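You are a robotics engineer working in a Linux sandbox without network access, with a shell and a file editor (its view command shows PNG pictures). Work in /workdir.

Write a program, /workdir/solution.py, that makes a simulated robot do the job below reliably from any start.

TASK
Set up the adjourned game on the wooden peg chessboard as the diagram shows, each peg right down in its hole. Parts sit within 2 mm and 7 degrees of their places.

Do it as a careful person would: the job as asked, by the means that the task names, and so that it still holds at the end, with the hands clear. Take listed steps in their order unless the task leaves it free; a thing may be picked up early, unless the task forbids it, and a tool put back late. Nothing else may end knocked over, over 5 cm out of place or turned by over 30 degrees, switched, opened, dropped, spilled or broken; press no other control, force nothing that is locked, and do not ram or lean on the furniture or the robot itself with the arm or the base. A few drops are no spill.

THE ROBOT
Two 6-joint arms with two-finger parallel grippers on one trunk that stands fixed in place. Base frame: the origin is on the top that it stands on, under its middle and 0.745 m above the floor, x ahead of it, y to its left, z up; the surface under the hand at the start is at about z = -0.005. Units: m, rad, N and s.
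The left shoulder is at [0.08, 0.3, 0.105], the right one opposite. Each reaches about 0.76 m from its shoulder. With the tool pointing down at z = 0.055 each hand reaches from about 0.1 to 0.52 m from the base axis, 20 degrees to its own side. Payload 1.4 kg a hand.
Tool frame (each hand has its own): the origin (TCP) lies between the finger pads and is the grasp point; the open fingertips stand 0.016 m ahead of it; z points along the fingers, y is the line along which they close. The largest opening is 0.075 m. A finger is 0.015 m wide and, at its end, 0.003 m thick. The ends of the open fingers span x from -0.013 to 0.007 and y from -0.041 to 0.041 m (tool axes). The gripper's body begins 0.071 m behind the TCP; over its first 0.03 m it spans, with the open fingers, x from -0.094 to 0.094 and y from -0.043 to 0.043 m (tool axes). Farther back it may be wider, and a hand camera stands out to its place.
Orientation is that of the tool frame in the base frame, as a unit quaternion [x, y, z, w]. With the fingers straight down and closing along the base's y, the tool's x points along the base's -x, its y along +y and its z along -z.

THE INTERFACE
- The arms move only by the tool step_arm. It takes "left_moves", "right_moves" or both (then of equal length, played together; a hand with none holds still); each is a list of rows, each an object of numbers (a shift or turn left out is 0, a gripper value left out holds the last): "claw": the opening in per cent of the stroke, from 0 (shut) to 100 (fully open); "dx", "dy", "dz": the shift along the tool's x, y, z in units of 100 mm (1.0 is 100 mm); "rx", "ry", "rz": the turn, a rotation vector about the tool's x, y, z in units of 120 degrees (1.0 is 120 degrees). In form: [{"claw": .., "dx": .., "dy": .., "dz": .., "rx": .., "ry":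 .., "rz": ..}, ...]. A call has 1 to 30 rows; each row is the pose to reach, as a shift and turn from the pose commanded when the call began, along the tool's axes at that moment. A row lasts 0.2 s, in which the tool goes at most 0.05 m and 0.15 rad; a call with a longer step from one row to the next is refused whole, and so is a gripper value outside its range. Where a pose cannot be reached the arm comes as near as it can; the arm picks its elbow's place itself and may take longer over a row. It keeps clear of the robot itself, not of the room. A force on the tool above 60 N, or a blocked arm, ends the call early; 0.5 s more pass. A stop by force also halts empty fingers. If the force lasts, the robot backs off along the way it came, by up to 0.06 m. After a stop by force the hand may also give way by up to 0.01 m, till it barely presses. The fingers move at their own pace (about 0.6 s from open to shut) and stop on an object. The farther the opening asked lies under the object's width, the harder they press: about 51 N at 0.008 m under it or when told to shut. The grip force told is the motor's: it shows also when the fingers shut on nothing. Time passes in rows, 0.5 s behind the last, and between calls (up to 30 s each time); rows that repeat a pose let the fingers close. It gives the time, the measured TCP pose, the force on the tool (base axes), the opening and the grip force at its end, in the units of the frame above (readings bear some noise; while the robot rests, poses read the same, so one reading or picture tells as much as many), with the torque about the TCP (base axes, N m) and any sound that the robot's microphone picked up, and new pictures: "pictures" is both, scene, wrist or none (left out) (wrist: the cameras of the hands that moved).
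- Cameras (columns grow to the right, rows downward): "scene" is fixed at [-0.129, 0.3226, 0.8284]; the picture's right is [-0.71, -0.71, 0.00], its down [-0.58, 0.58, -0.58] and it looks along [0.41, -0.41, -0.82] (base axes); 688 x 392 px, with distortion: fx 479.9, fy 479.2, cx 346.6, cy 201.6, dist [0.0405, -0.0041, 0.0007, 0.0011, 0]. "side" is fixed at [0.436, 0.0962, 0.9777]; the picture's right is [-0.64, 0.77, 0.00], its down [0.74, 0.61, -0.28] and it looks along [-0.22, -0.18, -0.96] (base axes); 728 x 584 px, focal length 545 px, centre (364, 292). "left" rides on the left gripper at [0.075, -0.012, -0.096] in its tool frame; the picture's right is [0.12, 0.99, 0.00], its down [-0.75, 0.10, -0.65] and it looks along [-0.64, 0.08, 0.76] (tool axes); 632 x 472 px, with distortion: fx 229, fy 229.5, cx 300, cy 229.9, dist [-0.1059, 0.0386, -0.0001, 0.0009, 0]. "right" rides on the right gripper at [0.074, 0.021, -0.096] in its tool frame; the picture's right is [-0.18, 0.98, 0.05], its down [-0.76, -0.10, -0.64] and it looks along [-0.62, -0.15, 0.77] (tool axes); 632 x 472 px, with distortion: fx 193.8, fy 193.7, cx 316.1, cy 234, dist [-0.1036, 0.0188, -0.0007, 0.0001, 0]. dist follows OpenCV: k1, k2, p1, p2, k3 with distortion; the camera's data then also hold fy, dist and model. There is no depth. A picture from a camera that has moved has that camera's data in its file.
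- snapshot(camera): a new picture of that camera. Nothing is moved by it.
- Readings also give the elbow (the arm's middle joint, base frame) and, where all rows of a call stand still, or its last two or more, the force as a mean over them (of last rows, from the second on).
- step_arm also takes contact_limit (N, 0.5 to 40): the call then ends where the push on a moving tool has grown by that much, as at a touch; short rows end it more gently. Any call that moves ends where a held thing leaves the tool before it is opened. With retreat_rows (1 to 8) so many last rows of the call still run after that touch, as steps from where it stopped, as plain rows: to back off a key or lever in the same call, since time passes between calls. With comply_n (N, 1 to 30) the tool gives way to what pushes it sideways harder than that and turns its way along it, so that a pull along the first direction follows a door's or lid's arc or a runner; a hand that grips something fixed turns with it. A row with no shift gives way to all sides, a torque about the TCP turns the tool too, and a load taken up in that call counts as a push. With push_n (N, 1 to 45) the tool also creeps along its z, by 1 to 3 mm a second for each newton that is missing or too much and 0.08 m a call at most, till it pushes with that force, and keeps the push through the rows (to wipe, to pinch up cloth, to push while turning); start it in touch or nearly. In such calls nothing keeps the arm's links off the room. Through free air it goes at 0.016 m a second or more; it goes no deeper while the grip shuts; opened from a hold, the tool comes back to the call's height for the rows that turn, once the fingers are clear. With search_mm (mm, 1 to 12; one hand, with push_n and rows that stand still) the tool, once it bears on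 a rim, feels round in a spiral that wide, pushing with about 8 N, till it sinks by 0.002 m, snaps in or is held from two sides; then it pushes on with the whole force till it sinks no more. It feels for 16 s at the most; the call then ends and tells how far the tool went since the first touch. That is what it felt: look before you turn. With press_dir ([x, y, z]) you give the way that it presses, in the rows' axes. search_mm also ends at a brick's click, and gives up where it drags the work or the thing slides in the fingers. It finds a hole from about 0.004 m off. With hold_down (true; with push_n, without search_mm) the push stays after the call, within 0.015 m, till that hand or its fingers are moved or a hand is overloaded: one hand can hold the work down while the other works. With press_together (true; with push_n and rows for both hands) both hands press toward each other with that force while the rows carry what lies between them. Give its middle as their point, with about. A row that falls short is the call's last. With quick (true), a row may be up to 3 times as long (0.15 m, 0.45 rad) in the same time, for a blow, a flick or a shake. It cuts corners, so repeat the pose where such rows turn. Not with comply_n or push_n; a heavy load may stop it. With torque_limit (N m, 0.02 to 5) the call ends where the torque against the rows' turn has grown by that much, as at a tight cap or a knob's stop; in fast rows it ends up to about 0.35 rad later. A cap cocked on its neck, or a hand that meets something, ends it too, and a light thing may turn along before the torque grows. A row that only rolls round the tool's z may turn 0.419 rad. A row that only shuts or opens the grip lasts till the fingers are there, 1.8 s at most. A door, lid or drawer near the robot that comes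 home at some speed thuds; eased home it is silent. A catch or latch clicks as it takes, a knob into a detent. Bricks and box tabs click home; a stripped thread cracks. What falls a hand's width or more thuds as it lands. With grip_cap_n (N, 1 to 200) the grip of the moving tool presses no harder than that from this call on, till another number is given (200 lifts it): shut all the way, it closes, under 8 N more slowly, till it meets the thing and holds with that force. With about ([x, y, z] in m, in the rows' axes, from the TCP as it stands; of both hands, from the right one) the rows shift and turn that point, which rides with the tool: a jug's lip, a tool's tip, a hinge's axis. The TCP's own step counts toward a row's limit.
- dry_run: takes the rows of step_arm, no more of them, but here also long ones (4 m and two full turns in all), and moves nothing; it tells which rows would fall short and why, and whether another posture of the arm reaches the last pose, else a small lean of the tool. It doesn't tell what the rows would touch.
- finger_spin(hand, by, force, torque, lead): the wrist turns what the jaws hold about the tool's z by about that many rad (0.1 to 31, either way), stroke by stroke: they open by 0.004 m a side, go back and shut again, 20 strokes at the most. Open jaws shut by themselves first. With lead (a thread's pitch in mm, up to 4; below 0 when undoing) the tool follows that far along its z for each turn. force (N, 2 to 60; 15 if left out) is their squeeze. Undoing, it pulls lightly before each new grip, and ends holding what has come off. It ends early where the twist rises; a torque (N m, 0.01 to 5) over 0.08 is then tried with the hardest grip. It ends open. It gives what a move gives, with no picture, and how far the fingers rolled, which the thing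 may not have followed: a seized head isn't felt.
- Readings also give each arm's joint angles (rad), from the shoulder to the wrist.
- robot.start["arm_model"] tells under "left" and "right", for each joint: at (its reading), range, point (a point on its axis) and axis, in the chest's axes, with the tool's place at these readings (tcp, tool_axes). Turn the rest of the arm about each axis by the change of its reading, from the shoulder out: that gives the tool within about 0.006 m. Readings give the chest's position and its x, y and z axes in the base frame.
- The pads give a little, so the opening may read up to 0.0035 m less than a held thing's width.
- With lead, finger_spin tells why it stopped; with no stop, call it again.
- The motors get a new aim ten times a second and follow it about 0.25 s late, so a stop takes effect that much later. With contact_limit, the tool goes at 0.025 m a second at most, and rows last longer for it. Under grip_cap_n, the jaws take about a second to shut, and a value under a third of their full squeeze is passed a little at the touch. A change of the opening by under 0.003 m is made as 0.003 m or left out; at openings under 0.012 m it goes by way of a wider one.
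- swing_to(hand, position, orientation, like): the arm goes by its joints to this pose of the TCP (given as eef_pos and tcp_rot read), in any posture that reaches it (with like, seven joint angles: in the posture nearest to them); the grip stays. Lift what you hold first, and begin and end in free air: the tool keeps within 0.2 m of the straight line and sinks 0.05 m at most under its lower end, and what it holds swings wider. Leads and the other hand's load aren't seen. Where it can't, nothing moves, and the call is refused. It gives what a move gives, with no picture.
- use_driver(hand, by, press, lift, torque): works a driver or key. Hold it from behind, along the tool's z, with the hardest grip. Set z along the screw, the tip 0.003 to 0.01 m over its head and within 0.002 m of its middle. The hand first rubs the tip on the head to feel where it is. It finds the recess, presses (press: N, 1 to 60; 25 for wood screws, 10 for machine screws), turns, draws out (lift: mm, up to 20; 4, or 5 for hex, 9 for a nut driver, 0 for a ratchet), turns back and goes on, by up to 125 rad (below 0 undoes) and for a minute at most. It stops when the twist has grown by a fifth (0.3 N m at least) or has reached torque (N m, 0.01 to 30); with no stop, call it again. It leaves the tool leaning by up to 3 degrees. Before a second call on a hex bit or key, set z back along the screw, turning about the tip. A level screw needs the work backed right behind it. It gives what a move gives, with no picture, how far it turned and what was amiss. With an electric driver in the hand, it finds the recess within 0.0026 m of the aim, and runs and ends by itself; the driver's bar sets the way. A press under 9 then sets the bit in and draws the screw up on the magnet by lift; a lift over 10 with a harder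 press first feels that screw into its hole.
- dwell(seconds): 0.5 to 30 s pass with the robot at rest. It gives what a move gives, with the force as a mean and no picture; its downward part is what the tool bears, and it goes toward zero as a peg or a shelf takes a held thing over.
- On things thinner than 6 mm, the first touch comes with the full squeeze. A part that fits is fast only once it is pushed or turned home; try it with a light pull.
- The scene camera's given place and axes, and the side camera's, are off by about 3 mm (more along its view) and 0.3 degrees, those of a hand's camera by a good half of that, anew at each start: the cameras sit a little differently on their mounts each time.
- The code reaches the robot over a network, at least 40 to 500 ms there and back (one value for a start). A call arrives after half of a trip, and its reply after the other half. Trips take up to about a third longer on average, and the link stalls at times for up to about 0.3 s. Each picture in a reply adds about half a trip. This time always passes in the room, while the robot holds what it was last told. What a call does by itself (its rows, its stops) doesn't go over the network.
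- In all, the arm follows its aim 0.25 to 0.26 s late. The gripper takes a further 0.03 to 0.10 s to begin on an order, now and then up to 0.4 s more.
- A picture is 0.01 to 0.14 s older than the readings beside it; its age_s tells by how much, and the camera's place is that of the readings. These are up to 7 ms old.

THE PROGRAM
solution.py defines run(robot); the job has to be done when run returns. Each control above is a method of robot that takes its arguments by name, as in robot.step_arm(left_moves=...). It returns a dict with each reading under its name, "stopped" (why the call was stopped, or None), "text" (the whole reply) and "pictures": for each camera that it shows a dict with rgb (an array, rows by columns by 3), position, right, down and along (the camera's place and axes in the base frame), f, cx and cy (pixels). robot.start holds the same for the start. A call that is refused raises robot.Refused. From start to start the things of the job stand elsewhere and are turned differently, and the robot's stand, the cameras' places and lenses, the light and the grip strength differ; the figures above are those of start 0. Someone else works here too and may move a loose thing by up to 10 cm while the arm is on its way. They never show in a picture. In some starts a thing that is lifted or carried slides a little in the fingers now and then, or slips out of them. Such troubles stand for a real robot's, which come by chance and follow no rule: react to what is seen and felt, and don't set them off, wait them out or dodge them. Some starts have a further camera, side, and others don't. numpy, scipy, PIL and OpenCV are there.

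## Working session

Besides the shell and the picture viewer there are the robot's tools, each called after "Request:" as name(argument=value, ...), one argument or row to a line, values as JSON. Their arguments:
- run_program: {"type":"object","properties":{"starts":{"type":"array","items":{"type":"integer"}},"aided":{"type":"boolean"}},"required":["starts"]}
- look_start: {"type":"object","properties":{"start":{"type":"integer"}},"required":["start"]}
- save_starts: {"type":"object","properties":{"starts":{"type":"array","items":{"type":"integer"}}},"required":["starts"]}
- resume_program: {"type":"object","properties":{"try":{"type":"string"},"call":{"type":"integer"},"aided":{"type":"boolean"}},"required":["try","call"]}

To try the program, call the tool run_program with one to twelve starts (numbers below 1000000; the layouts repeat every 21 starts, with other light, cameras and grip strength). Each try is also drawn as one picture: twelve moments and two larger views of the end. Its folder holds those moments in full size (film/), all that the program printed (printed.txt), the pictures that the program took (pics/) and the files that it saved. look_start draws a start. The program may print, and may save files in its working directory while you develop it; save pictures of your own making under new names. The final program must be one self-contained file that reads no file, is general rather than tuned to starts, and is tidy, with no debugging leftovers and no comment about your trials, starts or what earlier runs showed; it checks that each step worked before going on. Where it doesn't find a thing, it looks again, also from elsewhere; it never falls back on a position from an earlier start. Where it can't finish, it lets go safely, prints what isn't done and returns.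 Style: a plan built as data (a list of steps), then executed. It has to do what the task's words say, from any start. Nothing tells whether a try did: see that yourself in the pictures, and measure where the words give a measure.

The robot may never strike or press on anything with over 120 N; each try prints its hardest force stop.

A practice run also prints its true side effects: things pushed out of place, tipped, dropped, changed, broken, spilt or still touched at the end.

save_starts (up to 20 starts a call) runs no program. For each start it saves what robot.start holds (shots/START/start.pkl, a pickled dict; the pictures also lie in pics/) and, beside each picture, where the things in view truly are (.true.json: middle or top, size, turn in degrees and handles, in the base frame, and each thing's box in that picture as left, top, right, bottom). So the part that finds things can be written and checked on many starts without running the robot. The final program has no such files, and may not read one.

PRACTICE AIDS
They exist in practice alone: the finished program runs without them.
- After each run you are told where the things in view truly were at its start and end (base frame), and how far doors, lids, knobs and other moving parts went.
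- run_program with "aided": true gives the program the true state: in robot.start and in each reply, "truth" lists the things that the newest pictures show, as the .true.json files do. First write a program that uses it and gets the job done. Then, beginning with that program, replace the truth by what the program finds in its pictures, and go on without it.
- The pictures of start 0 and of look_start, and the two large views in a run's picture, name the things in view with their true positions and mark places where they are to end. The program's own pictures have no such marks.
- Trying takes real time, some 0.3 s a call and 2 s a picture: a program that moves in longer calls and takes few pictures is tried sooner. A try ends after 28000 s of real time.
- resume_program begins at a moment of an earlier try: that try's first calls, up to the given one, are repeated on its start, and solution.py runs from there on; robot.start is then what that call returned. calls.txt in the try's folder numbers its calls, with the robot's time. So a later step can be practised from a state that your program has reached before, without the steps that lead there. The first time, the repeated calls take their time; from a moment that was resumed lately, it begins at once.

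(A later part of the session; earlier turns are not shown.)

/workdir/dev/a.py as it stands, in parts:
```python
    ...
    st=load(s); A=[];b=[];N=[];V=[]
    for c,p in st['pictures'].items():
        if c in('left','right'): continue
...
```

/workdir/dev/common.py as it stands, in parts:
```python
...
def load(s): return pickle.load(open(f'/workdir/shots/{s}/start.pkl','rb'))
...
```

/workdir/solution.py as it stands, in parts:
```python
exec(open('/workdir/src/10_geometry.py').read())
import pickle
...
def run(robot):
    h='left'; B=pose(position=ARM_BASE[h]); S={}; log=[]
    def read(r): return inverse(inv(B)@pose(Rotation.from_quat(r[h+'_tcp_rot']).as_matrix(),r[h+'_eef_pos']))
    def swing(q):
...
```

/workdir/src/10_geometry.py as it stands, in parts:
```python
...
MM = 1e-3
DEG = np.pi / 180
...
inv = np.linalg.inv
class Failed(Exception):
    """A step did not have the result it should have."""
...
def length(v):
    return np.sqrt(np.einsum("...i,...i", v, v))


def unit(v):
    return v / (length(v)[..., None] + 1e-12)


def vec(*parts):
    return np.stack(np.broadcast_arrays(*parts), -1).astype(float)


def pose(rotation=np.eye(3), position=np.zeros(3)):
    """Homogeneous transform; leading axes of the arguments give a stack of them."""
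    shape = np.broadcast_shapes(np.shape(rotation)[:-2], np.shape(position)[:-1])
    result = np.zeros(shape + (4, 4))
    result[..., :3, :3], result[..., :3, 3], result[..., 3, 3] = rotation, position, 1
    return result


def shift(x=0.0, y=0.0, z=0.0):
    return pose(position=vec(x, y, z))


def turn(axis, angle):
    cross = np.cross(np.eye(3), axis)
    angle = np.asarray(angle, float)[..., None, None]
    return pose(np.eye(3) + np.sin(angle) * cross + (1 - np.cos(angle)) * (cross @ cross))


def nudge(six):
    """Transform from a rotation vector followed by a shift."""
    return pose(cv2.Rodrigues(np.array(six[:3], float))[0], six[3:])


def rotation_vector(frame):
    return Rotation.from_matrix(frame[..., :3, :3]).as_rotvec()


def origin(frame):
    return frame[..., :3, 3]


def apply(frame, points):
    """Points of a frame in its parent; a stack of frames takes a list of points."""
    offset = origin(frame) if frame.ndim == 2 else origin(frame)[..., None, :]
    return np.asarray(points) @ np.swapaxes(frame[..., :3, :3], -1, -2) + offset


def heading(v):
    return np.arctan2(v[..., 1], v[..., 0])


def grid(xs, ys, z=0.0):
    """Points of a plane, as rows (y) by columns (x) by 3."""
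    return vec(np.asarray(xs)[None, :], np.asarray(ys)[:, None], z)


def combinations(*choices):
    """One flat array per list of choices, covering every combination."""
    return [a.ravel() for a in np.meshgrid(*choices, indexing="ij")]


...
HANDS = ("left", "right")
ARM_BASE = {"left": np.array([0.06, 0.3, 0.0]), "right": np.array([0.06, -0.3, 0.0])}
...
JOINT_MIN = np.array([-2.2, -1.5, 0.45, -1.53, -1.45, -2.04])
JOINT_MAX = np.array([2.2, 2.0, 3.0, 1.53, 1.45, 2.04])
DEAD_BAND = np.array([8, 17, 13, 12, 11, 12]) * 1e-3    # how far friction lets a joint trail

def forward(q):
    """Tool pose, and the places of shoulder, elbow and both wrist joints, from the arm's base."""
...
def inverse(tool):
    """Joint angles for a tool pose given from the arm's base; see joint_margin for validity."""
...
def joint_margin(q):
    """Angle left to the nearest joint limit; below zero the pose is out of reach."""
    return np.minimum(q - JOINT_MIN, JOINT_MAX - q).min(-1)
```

View /workdir/v/a.png

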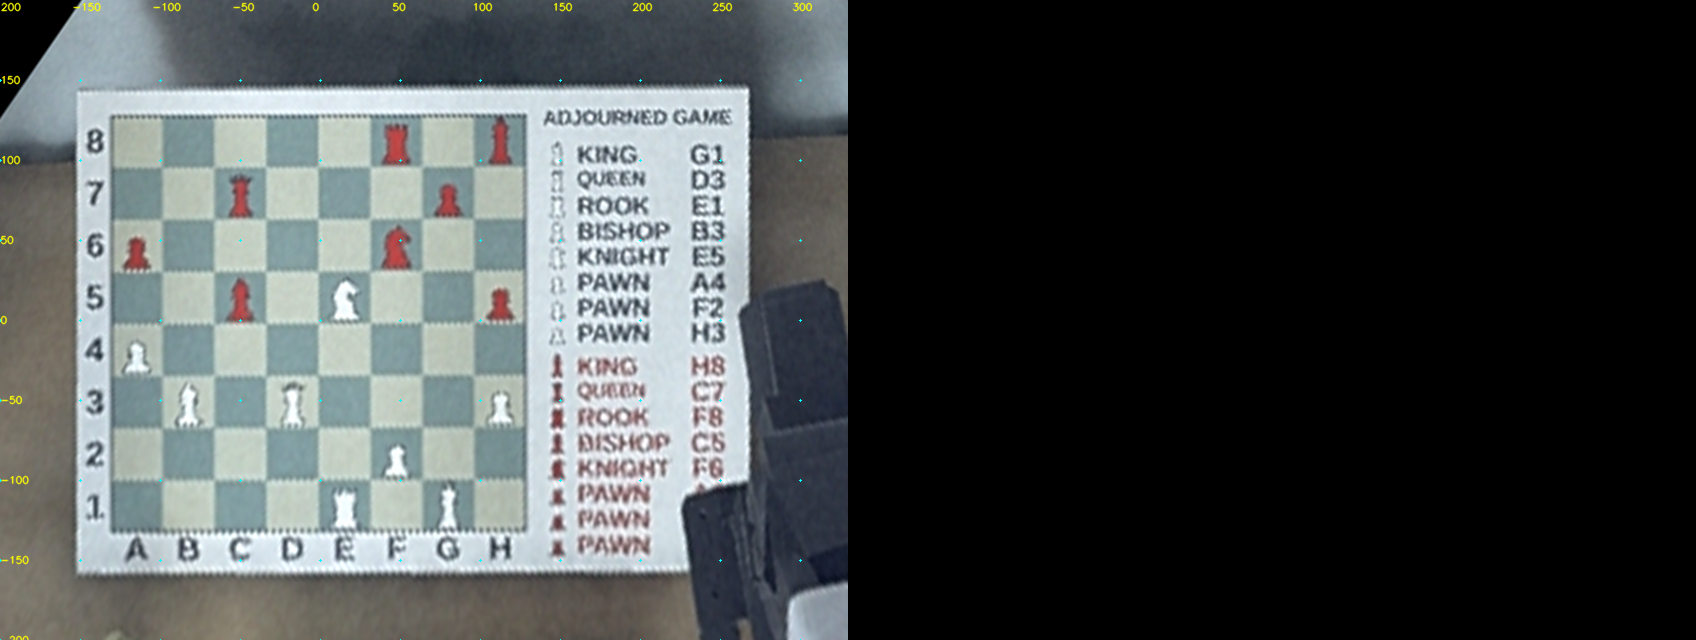

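```bash
cd /workdir
cat > src/20_shapes.py <<'E'


# ---------------------------------------------------------------- shapes

SQUARE = 0.026
BOARD_SIZE = np.array([0.236, 0.236, 0.022])
RACK_SIZE = np.array([0.16, 0.08, 0.014])
CARD_SQUARE = 0.0324
CARD_LEAN = 60 * DEG
PEG = 0.009
COLOURS = ("cream", "red")

# Turned outlines as (height over the peg's tip, radius) in mm.
FOOT = [(0, 1.3), (4, 2.75), (8.9, 2.75), (9, 9.7), (11.6, 10), (13.6, 8.3), (15.2, 8.5),
        (17.2, 6.7)]
PROFILES = {kind: np.array(FOOT + upper) * MM for kind, upper in {
    "pawn": [(20, 4.9), (25.9, 3.7), (26, 6.1), (27.5, 6.1), (28.3, 3.3), (30.2, 4.9),
             (33.3, 5.7), (36.2, 4.9), (38.2, 2.9), (39, 0.5)],
    "rook": [(32.5, 5.8), (34, 7.4), (45, 7.4)],
    "knight": [(19, 6.7)],
    "bishop": [(20, 5.4), (31.7, 3.9), (32, 6.8), (33.5, 6.8), (34, 3.7), (37, 5.4), (41, 6.15),
               (45, 4.6), (49.3, 1.4), (50.4, 1.8), (52, 0.5)],
    "queen": [(20.5, 5.4), (37.2, 4), (37.5, 7), (39, 7), (39.5, 4), (44, 4.6), (51, 6.8),
              (52.5, 6.7), (53.8, 1.4), (55.5, 1.7), (57, 0.5)],
    "king": [(20.5, 5.5), (39.7, 4.2), (40, 7), (41.5, 7), (42, 4.2), (46, 4.9), (53, 6.7),
             (54.3, 6), (55.5, 1.8), (60, 2.4), (64, 1.4)]}.items()}
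# The knight's head: convex (forward, height) outlines in mm of a slab 10 mm thick.
HORSE = [[(-6.4, 19), (-7.6, 29), (-7.2, 33.6), (1.9, 31.2), (6.4, 23.5), (6.4, 19)],
         [(-7.4, 31), (-6.9, 36), (-3.9, 42.7), (2, 47), (3.3, 43.8), (1.9, 31)],
         [(0, 34), (3.3, 43.8), (9.9, 36.4), (10, 34), (8, 33)]]
KINDS = tuple(PROFILES)
HEIGHT = {kind: PROFILES[kind][-1, 0] for kind in KINDS} | {"knight": 0.047}


def convex_parts(kind):
    """Point sets whose convex hulls together make up a piece."""
    angles = np.linspace(0, 2 * np.pi, 24, endpoint=False)
    rings = [vec(r * np.cos(angles), r * np.sin(angles), h) for h, r in PROFILES[kind]]
    parts = [np.vstack(pair) for pair in zip(rings, rings[1:])]
    if kind == "knight":
        parts += [np.array([(x, y, z) for x, z in part for y in (-5, 5)]) * MM for part in HORSE]
    return parts


PARTS = {kind: convex_parts(kind) for kind in KINDS}


@dataclass(eq=False)
class Piece:
    """A chessman. Its frame has the origin at the peg's tip, z up its axis, x to a knight's nose."""
    colour: str
    kind: str
    frame: np.ndarray
    score: float = 0.0

    def __str__(self):
        return f"{self.colour} {self.kind}"

    @property
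    def axis(self):
        return self.frame[:3, 2]

    @property
    def middle(self):
        return self.at(HEIGHT[self.kind] / 2)

    @property
    def upright(self):
        return self.axis[2] > np.cos(25 * DEG)

    def at(self, height):
        return origin(self.frame) + np.multiply.outer(height, self.axis)

    def moved(self, transform):
        return replace(self, frame=transform @ self.frame)

    def spheres(self):
        heights = np.linspace(0.002, HEIGHT[self.kind] - 0.005, 7)
        return self.at(heights), np.interp(heights, [0.002, 0.008, 0.014, 0.02],
                                           [0.003, 0.01, 0.01, 0.007])

    def distance(self, points):
        x, y, z = np.moveaxis(apply(inv(self.frame), points), -1, 0)
        radial, top = np.hypot(x, y), HEIGHT[self.kind]
        head = np.hypot(np.maximum(abs(x - 0.0012) - 0.004, 0), y) - 0.0055 \
            if self.kind == "knight" else radial - 0.007
        parts = ((radial - 0.003, 0.0, PEG), (radial - 0.01, PEG, 0.015), (head, 0.015, top))
        return np.min([rounded_max(out, np.maximum(low - z, z - high))
                       for out, low, high in parts], 0)


def rounded_max(*gaps):
    """Signed distance to a solid from the distances beyond its perpendicular faces."""
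    return np.sqrt(sum(np.maximum(g, 0) ** 2 for g in gaps)) + np.minimum(np.max(gaps, 0), 0)


@dataclass
class Box:
    """A block whose frame lies in the middle of its top face."""
    frame: np.ndarray
    size: np.ndarray

    def distance(self, points):
        half = np.asarray(self.size) / 2
        beyond = abs(apply(inv(self.frame), points) + Z * half) - half
        return rounded_max(*np.moveaxis(beyond, -1, 0))


@dataclass
class Rod:
    start: np.ndarray
    end: np.ndarray
    radius: float

    def distance(self, points):
        span, offset = self.end - self.start, points - self.start
        along = np.clip((offset * span).sum(-1) / (span * span).sum(-1), 0, 1)
        return length(offset - along[..., None] * span) - self.radius


# A finger's section along the tool's z: (z, back edge x, thickness). Its front is flat.
FINGER = np.array([(-55, -94, 26), (-45, -80, 21.5), (-38, -65, 18.5), (-22, -45, 11.7),
                   (-11, -33.7, 7), (16, -6, 2.7)]) * MM
FINGER_FRONT = 0.007
FINGER_TIP = 0.016
STROKE = 0.075
# Spheres (x, y, z, radius) round the gripper's body, its motor and the camera's bracket.
HAND_BODY = np.array([(x, y, -74, 19) for x in (-8, -32, -56, -79) for y in (-30, 0, 30)]
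                     + [(-44, 0, -z, 34) for z in (105, 135, 166)]
                     + [(x, 0, -100, 10) for x in (10, 30, 50)]) * MM


def finger_points(opening, levels, spacing):
    """Points on both faces of the finger on the tool's +y side."""
    points = []
    for z in levels:
        back, thickness = (np.interp(z, FINGER[:, 0], FINGER[:, k]) for k in (1, 2))
        count = 2 + int((FINGER_FRONT - back) / (spacing + 0.2 * (FINGER_TIP - z)))
        points += [(x, opening / 2 + y, z) for x in np.linspace(back, FINGER_FRONT, count)
                   for y in (0, thickness)]
    return np.array(points)
E
cat > src/30_view.py <<'E'


# ---------------------------------------------------------------- pictures

class Lens:
    """A hand camera's optics."""

    def __init__(self, picture):
        self.focal = np.array([picture["f"], picture.get("fy", picture["f"])], float)
        self.centre = np.array([picture["cx"], picture["cy"]], float)
        self.distortion = np.array(picture.get("dist", np.zeros(5)), float)
        self.shape = np.shape(picture["rgb"])[:2]
        self.matrix = np.array([[self.focal[0], 0, self.centre[0]],
                                [0, self.focal[1], self.centre[1]], [0, 0, 1]])
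        slopes = np.linspace(0, 2.2, 100)
        growing = np.diff(self.pixels(vec(slopes, 0, 1))[:, 0]) > 0.3 * slopes[1] * self.focal[0]
        self.widest = slopes[np.argmin(np.append(growing, False))]

    def pixels(self, points):
        depth = np.maximum(points[..., 2], 0.25 * length(points) + 1e-9)
        x, y = points[..., 0] / depth, points[..., 1] / depth
        k1, k2, p1, p2, k3 = self.distortion
        r2 = x * x + y * y
        gain = 1 + r2 * (k1 + r2 * (k2 + r2 * k3)) + 2 * (p1 * y + p2 * x)
        return np.stack([x * gain + p2 * r2, y * gain + p1 * r2], -1) * self.focal + self.centre

    def rays(self, pixels):
        """Points at depth 1 that show at these pixels."""
        flat = cv2.undistortPointsIter(np.asarray(pixels, float).reshape(-1, 1, 2), self.matrix,
                                       self.distortion, None, None, (3, 40, 1e-4))[:, 0]
        return vec(flat[:, 0], flat[:, 1], 1)

    def shows(self, points, free):
        """Whether points of the camera's frame fall on the free part of the picture."""
        ahead = length(points[..., :2]) < self.widest * points[..., 2]
        return ahead & (sample(free, self.pixels(points)) > 0.99)


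def sample(image, pixels):
    """The image's values at pixel positions of any array shape."""
    flat = np.asarray(pixels, np.float32).reshape(-1, 2)
    padded = np.pad(flat, ((0, 256 - len(flat) % 256), (0, 0))).reshape(-1, 256, 2)
    values = cv2.remap(image, padded, None, cv2.INTER_LINEAR)
    channels = image.shape[2:]
    return values.reshape(-1, *channels)[:len(flat)].reshape(pixels.shape[:-1] + channels)


def blur(image, sigma):
    return cv2.GaussianBlur(np.asarray(image, np.float32), (0, 0), sigma)


def fill_hull(image, pixels, value=1):
    corners = np.round(np.clip(pixels, -5000, 5000) * 16).astype(np.int32)
    cv2.fillConvexPoly(image, cv2.convexHull(corners), value, shift=4)


class View:
    """A picture from a hand camera together with the arm's posture."""

    def __init__(self, arm, picture):
        self.arm, self.lens = arm, arm.lens
        self.rgb = np.asarray(picture["rgb"], np.uint8)
        self.q = inverse(inv(arm.stand) @ camera_pose(picture) @ inv(arm.given_mount))
        self.lead, self.opening = arm.aim - self.q, arm.opening
        self.board_in_camera = None
        self.refresh()

    def refresh(self):
        """Takes over the arm's latest calibration."""
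        self.tool = self.arm.tool_at(self.q, self.lead)
        self.pose = self.tool @ self.arm.mount
        self.free = self.arm.free_picture(self.opening)

    def sample(self, image, points):
        """The image's values at world points, and whether each point is in the picture."""
        local = apply(inv(self.pose), points)
        return sample(image, self.lens.pixels(local)), self.lens.shows(local, self.free)

    def shows(self, points):
        return self.lens.shows(apply(inv(self.pose), points), self.free)

    def grey(self):
        return self.rgb[..., :2].mean(-1, dtype=np.float32)


def camera_pose(picture):
    axes = np.array([picture["right"], picture["down"], picture["along"]]).T
    return pose(Rotation.from_matrix(axes).as_matrix(), picture["position"])


# ---------------------------------------------------------------- checker patterns

def best_checker(view, planes, square, reach):
    """The best place for an 8 by 8 pattern that lies square in one of the planes."""
    step = square / 5
    span = np.arange(-reach // step, reach // step + 1) * step
    wave = np.sin(np.pi * np.arange(-20, 21) / 5).astype(np.float32)
    flat = np.full(41, 0.35, np.float32)
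    image, best = np.log(blur(view.grey(), 0.8) + 10), (-np.inf, None)
    for plane in planes:
        values, seen = view.sample(image, apply(plane, grid(span, span)))
        contrast = values - blur(values * seen, 3.5) / (blur(seen, 3.5) + 1e-6)
        score = -cv2.sepFilter2D(np.tanh(contrast / 0.08) * seen, -1, wave, wave) \
            - cv2.sepFilter2D(seen.astype(np.float32), -1, flat, flat)
        row, column = np.unravel_index(score.argmax(), score.shape)
        if score[row, column] > best[0]:
            best = score[row, column], plane @ shift(span[column], span[row])
    return best[1]


def peak_offset(before, middle, after):
    return (after - before) / (2 * (2 * middle - before - after) + 1e-9)


def fit_corners(view, frame, square, least=12):
    """Refines a pattern's pose on its inner corners; None if too few of them are found."""
    step, half = square / 36, 9
    edge = np.tanh(np.arange(-half, half + 1) / 1.5).astype(np.float32)
    corners = grid(np.arange(-3, 4), np.arange(-3, 4)).reshape(-1, 3)
    local, image = inv(view.pose) @ frame, view.grey()
    for reach, threshold in ((14, 0.75), (6, 0.8), (3, 0.88)):
        span = np.arange(-half - reach, half + reach + 1) * step
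        visible = corners[view.lens.shows(apply(local, corners * square), view.free)]
        places, found = [], []
        for corner in visible:
            patch = sample(image, view.lens.pixels(apply(local, corner * square + grid(span, span))))
            sign = 1 if corner.sum() % 2 else -1
            match = cv2.matchTemplate(patch, sign * np.outer(edge, edge), cv2.TM_CCOEFF_NORMED)
            y, x = np.unravel_index(match.argmax(), match.shape)
            if match[y, x] > threshold and 0 < min(x, y) and max(x, y) < 2 * reach:
                offset = vec(x + peak_offset(*match[y, x - 1:x + 2]) - reach,
                             y + peak_offset(*match[y - 1:y + 2, x]) - reach, 0)
                places.append(corner * square)
                found.append(corner * square + offset * step)
        if len(places) < (least if reach == 3 else 6):
            return None
        pixels = view.lens.pixels(apply(local, found))
        fit = least_squares(
            lambda six: (view.lens.pixels(apply(local @ nudge(six), places)) - pixels).ravel(),
            np.zeros(6), loss="soft_l1", f_scale=0.3, x_scale=[1, 1, 1, 0.1, 0.1, 0.1], max_nfev=30)
        local = local @ nudge(fit.x)
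    spread = np.linalg.eigvalsh(np.cov(np.array(places)[:, :2].T))[0] ** 0.5
    return view.pose @ local if np.median(abs(fit.fun)) < 0.3 and spread > 0.6 * square else None


def find_checker(view, planes, square):
    """Pose of an 8 by 8 pattern (x along the ranks, a1 dark) near one of the planes, or None."""
    frame = fit_corners(view, best_checker(view, planes, square, 0.45), square)
    if frame is None:
        return None
    frame = best_checker(view, [frame, frame @ turn(Z, np.pi / 2)], square, 0.3)
    return fit_corners(view, frame, square, least=20)


def levelled_board(frame):
    return shift(*origin(frame)[:2], BOARD_SIZE[2]) @ turn(Z, heading(frame[:3, 0]))


def board_shift(before, after):
    """How far the squares of the board lie apart between two poses, at most."""
    corners = grid([-0.1, 0.1], [-0.1, 0.1])
    return length(apply(before, corners) - apply(after, corners)).max()
E
cat > src/50_scene.py <<'E'


# ---------------------------------------------------------------- what is in the way

SAFE_HEIGHT = 0.07      # loose things on the table are lower than this
POLE = [Rod(-0.03 * Z, 0.01 * Z, 0.06), Rod(0 * Z, Z, 0.028)]
ARM_STANDS = [solid for base in ARM_BASE.values() for solid in (
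    Box(shift(0.058, base[1], 0.02), (0.09, 0.22, 0.04)), Rod(base + 0.03 * Z, base + 0.1 * Z, 0.048))]


def leaning_plane(foot_x, foot_y=0.0, yaw=0.0):
    """Frame of a card's face that leans away from the robot, its origin on the table."""
    return shift(foot_x, foot_y) @ turn(Z, yaw - np.pi / 2) @ turn(X, CARD_LEAN)


class Scene:
    """What is known of the table."""

    def __init__(self):
        self.board = None
        self.card = None
        self.racks = []
        self.pieces = []
        self.arms = []

    def hole(self, square, board=None):
        """Where the peg's tip is when a piece sits right down on a (file, rank) square."""
        file, rank = square
        return apply(self.board if board is None else board,
                     vec((file - 3.5) * SQUARE, (rank - 3.5) * SQUARE, -PEG))

    def blocks(self):
        return self.racks + ([] if self.board is None else [Box(self.board, BOARD_SIZE)])

    def surroundings(self, known_free):
        """The robot's own stand, the card, and bounds for what lies beyond the work area.

        The bounds give way to the points in known_free, where pieces were seen to stand.
        """
        x, y, _ = np.transpose([[0.42, -0.39, 0], [0.42, 0.45, 0], *known_free])
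        if self.board is not None:
            x = np.append(x, self.board[0, 3] + 0.11)
            y = np.append(y, self.board[1, 3] + np.array([-0.38, 0.38]))
        solids = POLE + ARM_STANDS + [
            Box(leaning_plane(x.max() + 0.015), (4, 4, 1)),
            Box(shift(0, y.min() - 0.04) @ turn(X, -np.pi / 2), (4, 4, 1)),
            Box(shift(0, y.max() + 0.04) @ turn(X, np.pi / 2), (4, 4, 1))]
        if self.card is not None:
            solids.append(Box(self.card @ shift(0.058, -0.01, 0.002), (0.43, 0.33, 0.05)))
        return solids

    def clearance(self, arm, q, opening, held=None, floor=None, ignore=None, known_free=()):
        """Least gap, up to 3 cm, that the arm and what it holds have in each posture."""
        q = np.atleast_2d(q)
        centres, radii = arm.hand_spheres(opening, held)
        hand = apply(arm.tool_at(q), centres)
        joints = arm.joints_at(q)
        shoulder, elbow, wrist = (joints[:, k, None] for k in range(3))
        gap = (Rod(shoulder, elbow, 0.038).distance(hand) - radii).min(1)
        links = np.concatenate([elbow + (wrist - elbow) * t for t in np.linspace(0, 1, 6)], 1)
        points = np.concatenate([hand, links], 1)
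        radii = np.append(radii, np.full(6, 0.04))
        if floor is not None:
            gap = np.minimum(gap, (points[..., 2] - radii).min(1) - floor)
        gap = np.minimum(gap, 0.03)
        solids = self.surroundings(known_free) + self.blocks()
        solids += [piece for piece in self.pieces if piece is not ignore]
        solids += [rod for other in self.arms if other is not arm for rod in other.rods()]
        cells = np.append(np.floor(centres / 0.04) @ [1, 32, 1024], 0.5 + np.arange(6) // 2)
        for cell in np.unique(cells):
            group, radius = points[:, cells == cell], radii[cells == cell]
            middle = group.mean(1)
            bound = (length(group[0] - middle[0]) + radius).max()
            for solid in solids:
                near = solid.distance(middle) - bound < gap
                if near.any():
                    gap[near] = np.minimum(gap[near], (solid.distance(group[near]) - radius).min(1))
        return gap
E
cat > src/60_arm.py <<'E'


# ---------------------------------------------------------------- an arm

# Expected size of each calibration term: joint offsets, backlash, base pose, camera mount.
CALIBRATION_SPREAD = np.repeat([0.035, 0.003, 0.02, 0.005, 0.004, 0.003], [6, 6, 3, 3, 3, 3])
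REST = np.array([0.0, -0.3, 1.75, 1.5, 0.0, 0.0])
FINGER_LEVELS = np.array([16, 12, 8, 3, -3, -10, -18, -27, -36, -45, -55]) * MM


class Arm:
    """Moves one arm in the world frame and keeps its calibration up to date."""

    def __init__(self, robot, hand, scene):
        self.robot, self.hand, self.scene = robot, hand, scene
        self.stand = pose(position=ARM_BASE[hand])
        self.terms = np.zeros(len(CALIBRATION_SPREAD))
        self.sightings = []
        self.held = None        # a Piece whose frame is given in the tool's frame
        self.random = np.random.default_rng(0)
        self.take_readings(robot.start)
        self.hold_here()
        picture = robot.snapshot(camera=hand)["pictures"][hand]
        self.lens = Lens(picture)
        self.given_mount = inv(self.stand @ forward(self.q)[0]) @ camera_pose(picture)

    # Where the arm is.

    def tool_at(self, q, lead=0.0, terms=None):
        terms = self.terms if terms is None else terms
        slack = terms[6:12] * np.tanh(lead / 0.003)
        return self.stand @ nudge(terms[12:18]) @ forward(q + terms[:6] + slack)[0]

    def joints_at(self, q):
        return apply(self.stand @ nudge(self.terms[12:18]), forward(q + self.terms[:6])[1])

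    def solve(self, tool):
        return inverse(inv(self.stand @ nudge(self.terms[12:18])) @ tool) - self.terms[:6]

    def solve_leaning(self, tool):
        """Like solve, but lets the fingers lean outward as far as the wrist needs."""
        across = np.cross(unit((origin(tool) - origin(self.stand)) * [1, 1, 0]), Z)
        leans = turn(across, np.arange(0, 50, 2) * DEG)[:, :3, :3]
        q = self.solve(pose(leans @ tool[:3, :3], origin(tool)))
        return q[np.argmax(np.minimum(joint_margin(q), 0.02))]

    @property
    def tool(self):
        return self.tool_at(self.q, self.aim - self.q)

    @property
    def mount(self):
        return self.given_mount @ nudge(self.terms[18:])

    def hand_spheres(self, opening, held):
        finger = finger_points(opening, FINGER_LEVELS, 0.004)
        groups = [(finger, np.zeros(len(finger))), (finger * [1, -1, 1], np.zeros(len(finger))),
                  (HAND_BODY[:, :3], HAND_BODY[:, 3]), (apply(self.mount, [-0.01 * Z]), [0.024])]
        if held is not None:
            groups.append(held.spheres())
        return tuple(np.concatenate(column) for column in zip(*groups))

    def rods(self):
        """The arm as an obstacle to the other one."""
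        shoulder, elbow, pitch, wrist = self.joints_at(self.q)
        body, tips, camera = apply(self.tool, [(-0.044, 0, -0.07), (-0.015, 0, -0.01),
                                               origin(self.mount)])
        return [Rod(shoulder, elbow, 0.045), Rod(elbow, pitch, 0.045), Rod(pitch, wrist, 0.055),
                Rod(wrist, body, 0.065), Rod(body, tips, 0.035), Rod(body, camera, 0.03)]

    def free_picture(self, opening):
        """1 where the gripper leaves the picture free, else 0."""
        covered = np.zeros(self.lens.shape, np.uint8)
        parts = [finger_points(opening, np.linspace(*span, 4), 0.02) * [1, side, 1]
                 for span in zip(FINGER[:, 0], FINGER[1:, 0]) for side in (1, -1)]
        parts += [vec(*combinations([-0.094, 0.009], [-0.05, 0, 0.05], [-0.055, -0.09])),
                  vec(*combinations([-0.044, -0.014], [-0.032, 0.032], [-0.09, -0.16]))]
        for part in parts:
            fill_hull(covered, self.lens.pixels(apply(inv(self.mount), part)))
        covered[[0, -1], :] = covered[:, [0, -1]] = 1
        return 1 - cv2.dilate(covered, np.ones((3, 3), np.uint8))

    def calibrate(self, view, board):
        """Adds a sighting of the board at a known pose and refits the arm's errors to all."""
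        self.sightings.append((view.q, view.lead, view.board_in_camera, board))
        q, lead, seen, known = (np.array(column) for column in zip(*self.sightings))
        under_tool = apply(inv(known), origin(self.tool_at(q))[:, None])[:, 0]
        probe = shift(*np.clip(under_tool[:, :2], -0.08, 0.08).T)
        seen, known = seen @ probe, known @ probe
        spread = 0.004 * length(origin(seen))[:, None]

        def errors(terms):
            error = inv(known) @ self.tool_at(q, lead, terms) @ self.given_mount \
                @ nudge(terms[18:]) @ seen
            return np.concatenate([(origin(error) / spread).ravel(),
                                   rotation_vector(error).ravel() / 0.003,
                                   terms / CALIBRATION_SPREAD])

        self.terms = least_squares(errors, self.terms, x_scale=CALIBRATION_SPREAD,
                                   loss="soft_l1", f_scale=2.5, max_nfev=15).x
        view.refresh()

    def look(self):
        """Takes a picture; where the board shows, it updates the calibration or the board's pose."""
        view = View(self, self.robot.snapshot(camera=self.hand)["pictures"][self.hand])
        known, board = self.scene.board, None
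        settled = len(self.sightings) >= 5
        if known is not None and settled:
            board = fit_corners(view, known, SQUARE)
            if board is not None:
                board = best_checker(view, [board], SQUARE, 0.25)
        if board is None or board_shift(known, board) > 0.006:
            yaw, height = combinations(np.arange(0, 90, 4) * DEG, [0.022] if settled else [0.005, 0.03])
            middle = (0.33, 0.0) if known is None else origin(known)[:2]
            board = find_checker(view, shift(*middle, height) @ turn(Z, yaw), SQUARE)
        if board is None or board[2, 2] < np.cos(12 * DEG):
            return view
        if known is not None and board[:3, 0] @ known[:3, 0] < 0:
            board = board @ turn(Z, np.pi)
        view.board_in_camera = inv(view.pose) @ board
        slack = 0.002 + 0.02 * length(origin(view.board_in_camera))
        if known is None or settled and board_shift(known, levelled_board(board)) > slack:
            self.scene.move_board(levelled_board(board))
        self.calibrate(view, self.scene.board)
        return view

    # Motion.

    def take_readings(self, reply):
        rotation = Rotation.from_quat(reply[f"{self.hand}_tcp_rot"]).as_matrix()
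        self.q = inverse(inv(self.stand) @ pose(rotation, reply[f"{self.hand}_eef_pos"]))
        self.opening = reply[f"{self.hand}_grip_width"]
        self.motor_angles = reply[f"{self.hand}_joint angles"]

    def hold_here(self):
        """Commands the pose that is read, so that rows have a known pose to start from."""
        self.aim = np.clip(self.q, JOINT_MIN, JOINT_MAX)
        tool = self.stand @ forward(self.aim)[0]
        self.take_readings(self.robot.swing_to(
            hand=self.hand, position=origin(tool).tolist(), like=list(self.motor_angles),
            orientation=Rotation.from_matrix(tool[:3, :3]).as_quat().tolist()))

    def play(self, postures, opening=None, **options):
        """Goes through the postures, one row each."""
        postures = np.clip(postures, JOINT_MIN, JOINT_MAX)
        for batch in np.array_split(postures, -(-len(postures) // 30)):
            steps = inv(forward(self.aim)[0]) @ forward(batch)[0]
            values = np.hstack([origin(steps) / 0.1, rotation_vector(steps) / (120 * DEG)])
            rows = [dict(zip(("dx", "dy", "dz", "rx", "ry", "rz"), row)) for row in values.tolist()]
            if opening is not None:
                rows[0]["claw"] = float(100 * opening / STROKE)
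            reply = self.robot.step_arm(**{f"{self.hand}_moves": rows}, **options)
            self.take_readings(reply)
            self.aim = batch[-1]
            if reply["stopped"]:
                self.aim = self.q
                raise Failed(reply["stopped"])

    def set_opening(self, opening, **options):
        self.play([self.aim] * 2, opening, **options)

    def between(self, *postures):
        """Rows along straight lines in joint space."""
        rows = []
        for start, end in zip(postures, postures[1:]):
            tools = forward(np.linspace(start, end, 9))[0]
            steps = inv(tools[:-1]) @ tools[1:]
            count = max(8 * length(origin(steps)).max() / 0.025, abs(end - start).max() / 0.12,
                        8 * length(rotation_vector(steps)).max() / 0.13)
            rows.extend(np.linspace(start, end, int(count) + 2)[1:])
        return np.array(rows)

    def travel(self, goal, opening=None):
        """Goes to a posture through free air, by a detour where the straight way is blocked."""
        start = self.aim
        ends = [tip for tip in origin(self.tool_at(np.array([start, goal]))) if tip[2] < 0.17]

        def gaps(postures):
            return self.scene.clearance(self, postures, max(self.opening, opening or 0), self.held,
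                                        SAFE_HEIGHT - 0.01, known_free=ends)

        needed = min(0.012, gaps([start, goal]).min() - 0.002)
        blend = self.random.uniform(0, 1, (400, 6))
        detours = start + blend * (goal - start) + self.random.normal(0, 0.3, blend.shape)
        detours = np.vstack([np.clip(detours, JOINT_MIN + 0.03, JOINT_MAX - 0.03), REST])
        detours = detours[np.argsort(length(detours - start) + length(detours - goal))]

        def routes():
            yield []
            free = detours[gaps(detours) > 0.025]
            yield from ([detour] for detour in free[:40])
            yield from ([a, REST, b] for a, b in zip(free[:20], free[::-1]))

        for route in routes():
            rows = self.between(start, *route, goal)
            if gaps(rows).min() >= needed:
                self.play(rows, opening)
                if (abs(self.aim - self.q) > 3 * DEAD_BAND + 0.02).any():
                    self.hold_here()
                    raise Failed(f"the {self.hand} arm did not get where it was sent")
                return
        raise Failed(f"no free way for the {self.hand} arm")
E
cat > src/70_survey.py <<'E'


# ---------------------------------------------------------------- choosing viewpoints

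def viewing_postures(arm, count=1500):
    """Random postures in free air from which the camera looks down or ahead."""
    q = arm.random.uniform([-1.7, -0.3, 0.8, 0.2, -1.0, -2.0], [1.7, 0.9, 2.2, 1.5, 1.0, 2.0],
                           (12 * count, 6))
    tool = arm.tool_at(q)
    x, y, z = origin(tool).T
    q = q[(x > 0.08) & (z > 0.1) & (z < 0.34) & (tool[:, 2, 2] < -0.3)][:2 * count]
    margin = 0.012 if len(arm.sightings) > 2 else 0.029
    return q[arm.scene.clearance(arm, q, STROKE, floor=SAFE_HEIGHT) > margin][:count]


def choose_views(arms, points, normal, distance, count, earlier=()):
    """Postures that together show the points from about this distance and from several sides."""
    owners, postures, quality, directions = [], [], [], []
    for arm in arms:
        q = viewing_postures(arm)
        camera = arm.tool_at(q) @ arm.mount
        free = cv2.erode(arm.free_picture(STROKE), np.ones((25, 25), np.uint8))
        sight = origin(camera)[:, None] - points
        facing = np.clip((unit(sight) @ normal - 0.4) / 0.3, 0, 1)
        nearness = np.minimum(distance / length(sight), 1) ** 3
        owners += [arm] * len(q)
        postures.extend(q)
        quality.extend(arm.lens.shows(apply(inv(camera), points), free) * facing * nearness)
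        directions.extend(unit(sight).astype(np.float32))
    quality, directions = np.array(quality), np.array(directions)
    gain, chosen = quality.copy(), []
    for _ in range(count):
        best = gain.sum(1).argmax()
        chosen.append((owners[best], postures[best]))
        alike = np.clip(1 - length(directions - directions[best]) / 0.6, 0, 1)
        gain *= 1 - quality[best] ** 0.5 * (0.45 + 0.55 * alike)
    return sorted(chosen, key=lambda choice: (choice[0].hand, choice[1][5]))
E
python - <<'E'
s=open('/workdir/src/10_geometry.py').read()
s=s.replace("np.array([8, 17, 13, 12, 11, 12])","np.array([5, 15, 9, 13, 10, 8])")
open('/workdir/src/10_geometry.py','w').write(s)
s=open('/workdir/src/50_scene.py').read()
s=s.replace('''    def blocks(self):''','''    def move_board(self, board):
        """Takes a new pose for the board; the pieces on it go along."""
        for piece in self.pieces:
            if (abs(apply(inv(self.board), piece.middle)[:2]) < BOARD_SIZE[:2] / 2).all():
                piece.frame = board @ inv(self.board) @ piece.frame
        self.board = board

    def blocks(self):''')
open('/workdir/src/50_scene.py','w').write(s)
E
cat > src/90_job.py <<'E'


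def run(robot):
    scene = Scene()
    scene.arms = [Arm(robot, hand, scene) for hand in HANDS]
    def take(choices, tag):
        views = []
        for arm, q in choices:
            try:
                for other in scene.arms:
                    if other is not arm and abs(other.aim - REST).max() > .01:
                        other.travel(REST)
                arm.travel(q, STROKE)
                views.append(arm.look()); views[-1].tag = tag
            except Failed as e:
                print(tag, e)
        print(tag, ' '.join(v.arm.hand[0] + '+' * (v.board_in_camera is not None) for v in views))
        for arm in scene.arms:
            if abs(arm.aim - REST).max() > .01: arm.travel(REST)
        return views
    for arm in scene.arms:
        arm.travel(REST)
    for k in range(3):
        if scene.board is None:
            take(choose_views(scene.arms, grid(np.arange(.2, .46, .04), np.arange(-.4, .3, .04)).reshape(-1, 3), Z, .3, 2), 'search')
    pts = apply(scene.board, grid(np.linspace(-.11, .11, 7), np.linspace(-.11, .11, 7)).reshape(-1, 3))
    for arm in scene.arms:
        take(choose_views([arm], pts, Z, .22, 5), 'board')
    y = scene.board[1, 3]
    plane = leaning_plane(.5, y)
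    take(choose_views(scene.arms, apply(plane, grid(np.linspace(-.25, .2, 9), np.linspace(.03, .3, 6)).reshape(-1, 3)), plane[:3, 2], .3, 4), 'card')
    pts = grid(np.arange(.05, .56, .03), y + np.arange(-.41, .38, .03)).reshape(-1, 3)
    take(choose_views(scene.arms, pts[Box(scene.board, BOARD_SIZE).distance(pts) > 0], Z, .27, 12), 'table')
E
cat > dev/devlog.py <<'E'


# ==== dev logging (not part of the final program)
import pickle as _pickle, time as _time, traceback as _tb, sys as _sys
_LOG = dict(calls=[], views=[], events=[])
class _Rec:
    def __init__(s, r): s._r = r; s.start = r.start; s.Refused = r.Refused
    def __getattr__(s, n):
        def f(**k):
            try: r = getattr(s._r, n)(**k)
            except s.Refused as e: _LOG['calls'].append((n, k, str(e))); print('REFUSED', n, str(e)[:200]); raise
            _LOG['calls'].append((n, k, r))
            t = r['text'].split('time_s')[0].strip()
            if n != 'snapshot' and t: print('  [robot]', t[:200])
            return r
        return f
_init = View.__init__
def _vinit(s, *a):
    _init(s, *a); s.n = len(_LOG['views']); s.call = len(_LOG['calls']); s.tag = _sys._getframe(2).f_code.co_name; s.held = s.arm.held; _LOG['views'].append(s)
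View.__init__ = _vinit
_print = print
def print(*a, **k): _print('c%d v%d' % (len(_LOG['calls']), len(_LOG['views']) - 1), *a, **k)
np.set_printoptions(precision=1, suppress=True, linewidth=200)
exec(open('/workdir/dev/hooks.py').read())
_run = run
def run(robot):
    t = _time.time(); c = _time.process_time()
    try: _run(_Rec(robot))
    finally:
        if not getattr(robot, 'replay', False) is True:
            V = [dict(n=v.n, call=v.call, tag=v.tag, hand=v.arm.hand, pose=v.pose, tool=v.tool, q=v.q, lead=v.lead, opening=v.opening, board_in_camera=v.board_in_camera) for v in _LOG['views']]
            sc = _LOG['views'][0].arm.scene if V else None
            _pickle.dump(dict(start=robot.start, calls=_LOG['calls'], views=V, events=_LOG['events'], board=sc and sc.board, card=sc and sc.card, terms=sc and {a.hand: a.terms for a in sc.arms}), open('log.pkl', 'wb'))
        print('real %.0f cpu %.0f' % (_time.time() - t, _time.process_time() - c))
E
touch dev/hooks.py
cat > build.py <<'E'
import glob,sys
s=''.join(open(f).read() for f in sorted(glob.glob('/workdir/src/*.py')))
open('/workdir/dev/sol.py','w').write(s)
dev=s+open('/workdir/dev/devlog.py').read().replace("exec(open('/workdir/dev/hooks.py').read())",open('/workdir/dev/hooks.py').read())
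open('/workdir/dev/soldev.py','w').write(dev)
if 'lib' not in sys.argv: open('/workdir/solution.py','w').write(s if 'final' in sys.argv else dev)
E
python build.py; cat > dev/fake.py <<'E'
"kinematic dummy robot: no pictures of use, for syntax/timing checks"
import sys,time; from common import load; import soldev as S, numpy as np
from scipy.spatial.transform import Rotation as R
class Fake:
    replay=True
    class Refused(Exception): pass
    def __init__(s,n):
        s.start=load(n); s.T={h:S.pose(R.from_quat(s.start[h+'_tcp_rot']).as_matrix(),s.start[h+'_eef_pos']) for h in S.HANDS}
        s.M={h:S.inv(s.T[h])@S.camera_pose(s.start['pictures'][h]) for h in S.HANDS}
    def reply(s):
        r=dict(s.start); r['text']=''
        for h in S.HANDS: r[h+'_eef_pos']=s.T[h][:3,3]; r[h+'_tcp_rot']=R.from_matrix(s.T[h][:3,:3]).as_quat()
        return r
    def swing_to(s,**k): return s.reply()
    def step_arm(s,**k):
        for h in S.HANDS:
            if h+'_moves' in k:
                m=k[h+'_moves'][-1]; s.T[h]=s.T[h]@S.nudge(np.r_[[m[a]*120*S.DEG for a in('rx','ry','rz')],[m[a]*.1 for a in('dx','dy','dz')]])
        return s.reply()
    def snapshot(s,camera):
        p=dict(s.start['pictures'][camera]); C=s.T[camera]@s.M[camera]; p.update(right=C[:3,0],down=C[:3,1],along=C[:3,2],position=C[:3,3])
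        L=S.Lens(p); d=L.rays(S.grid(np.arange(L.shape[1]),np.arange(L.shape[0]))[...,:2])@C[:3,:3].T; P=C[:3,3]+d*((.02-C[2,3])/d[:,2:])-[.34,-.05,0]
        g=128+100*np.tanh(5*np.sin(P[:,0]/.026*np.pi))*np.tanh(5*np.sin(P[:,1]/.026*np.pi))*(abs(P[:,:2]).max(1)<.104)*(d[:,2]<0)
        p['rgb']=np.dstack([g.reshape(L.shape).astype('u1')]*3); return dict(pictures={camera:p},text='',stopped=None)
if __name__=='__main__':
    import cProfile,pstats; cProfile.run('S.run(Fake(int(sys.argv[1])))','/tmp/p'); pstats.Stats('/tmp/p').sort_stats('cumtime').print_stats(14)
E
cd dev; python fake.py 11 | cut -c1-150
```

```text
c11 v1 search l+ r+
c22 v6 board l+ l+ l+ l+ l+
c33 v11 board r+ r+ r+ r+ r+
c42 v15 card l l l l
c69 v27 table l+ l l l l+ l+ l l l+ r r r
c70 v27 real 10 cpu 13
Tue Jan  5 00:15:04 2027    /tmp/p

         5481904 function calls (5481392 primitive calls) in 10.348 seconds

   Ordered by: cumulative time
   List reduced from 439 to 14 due to restriction <14>

   ncalls  tottime  percall  cumtime  percall filename:lineno(function)
        1    0.000    0.000   10.348   10.348 {built-in method builtins.exec}
        1    0.000    0.000   10.348   10.348 <string>:1(<module>)
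        1    0.000    0.000   10.346   10.346 /workdir/dev/soldev.py:830(run)
        1    0.001    0.001   10.346   10.346 /workdir/dev/soldev.py:774(run)
        5    0.000    0.000    8.286    1.657 /workdir/dev/soldev.py:777(take)
       28    0.001    0.000    6.510    0.233 /workdir/dev/soldev.py:635(look)
       22    0.000    0.000    3.507    0.159 /workdir/dev/soldev.py:431(find_checker)
       84    0.255    0.003    3.209    0.038 /workdir/dev/soldev.py:506(clearance)
       38    0.044    0.001    2.370    0.062 /workdir/dev/soldev.py:378(best_checker)
       70    0.001    0.000    1.935    0.028 /workdir/dev/soldev.py:813(f)
       30    0.362    0.012    1.927    0.064 /workdir/dev/fake.py:20(snapshot)
       37    0.005    0.000    1.869    0.051 /workdir/dev/soldev.py:705(travel)
        5    0.056    0.011    1.815    0.363 /workdir/dev/soldev.py:750(choose_views)
       76    0.000    0.000    1.776    0.023 /workdir/dev/soldev.py:710(gaps)
```

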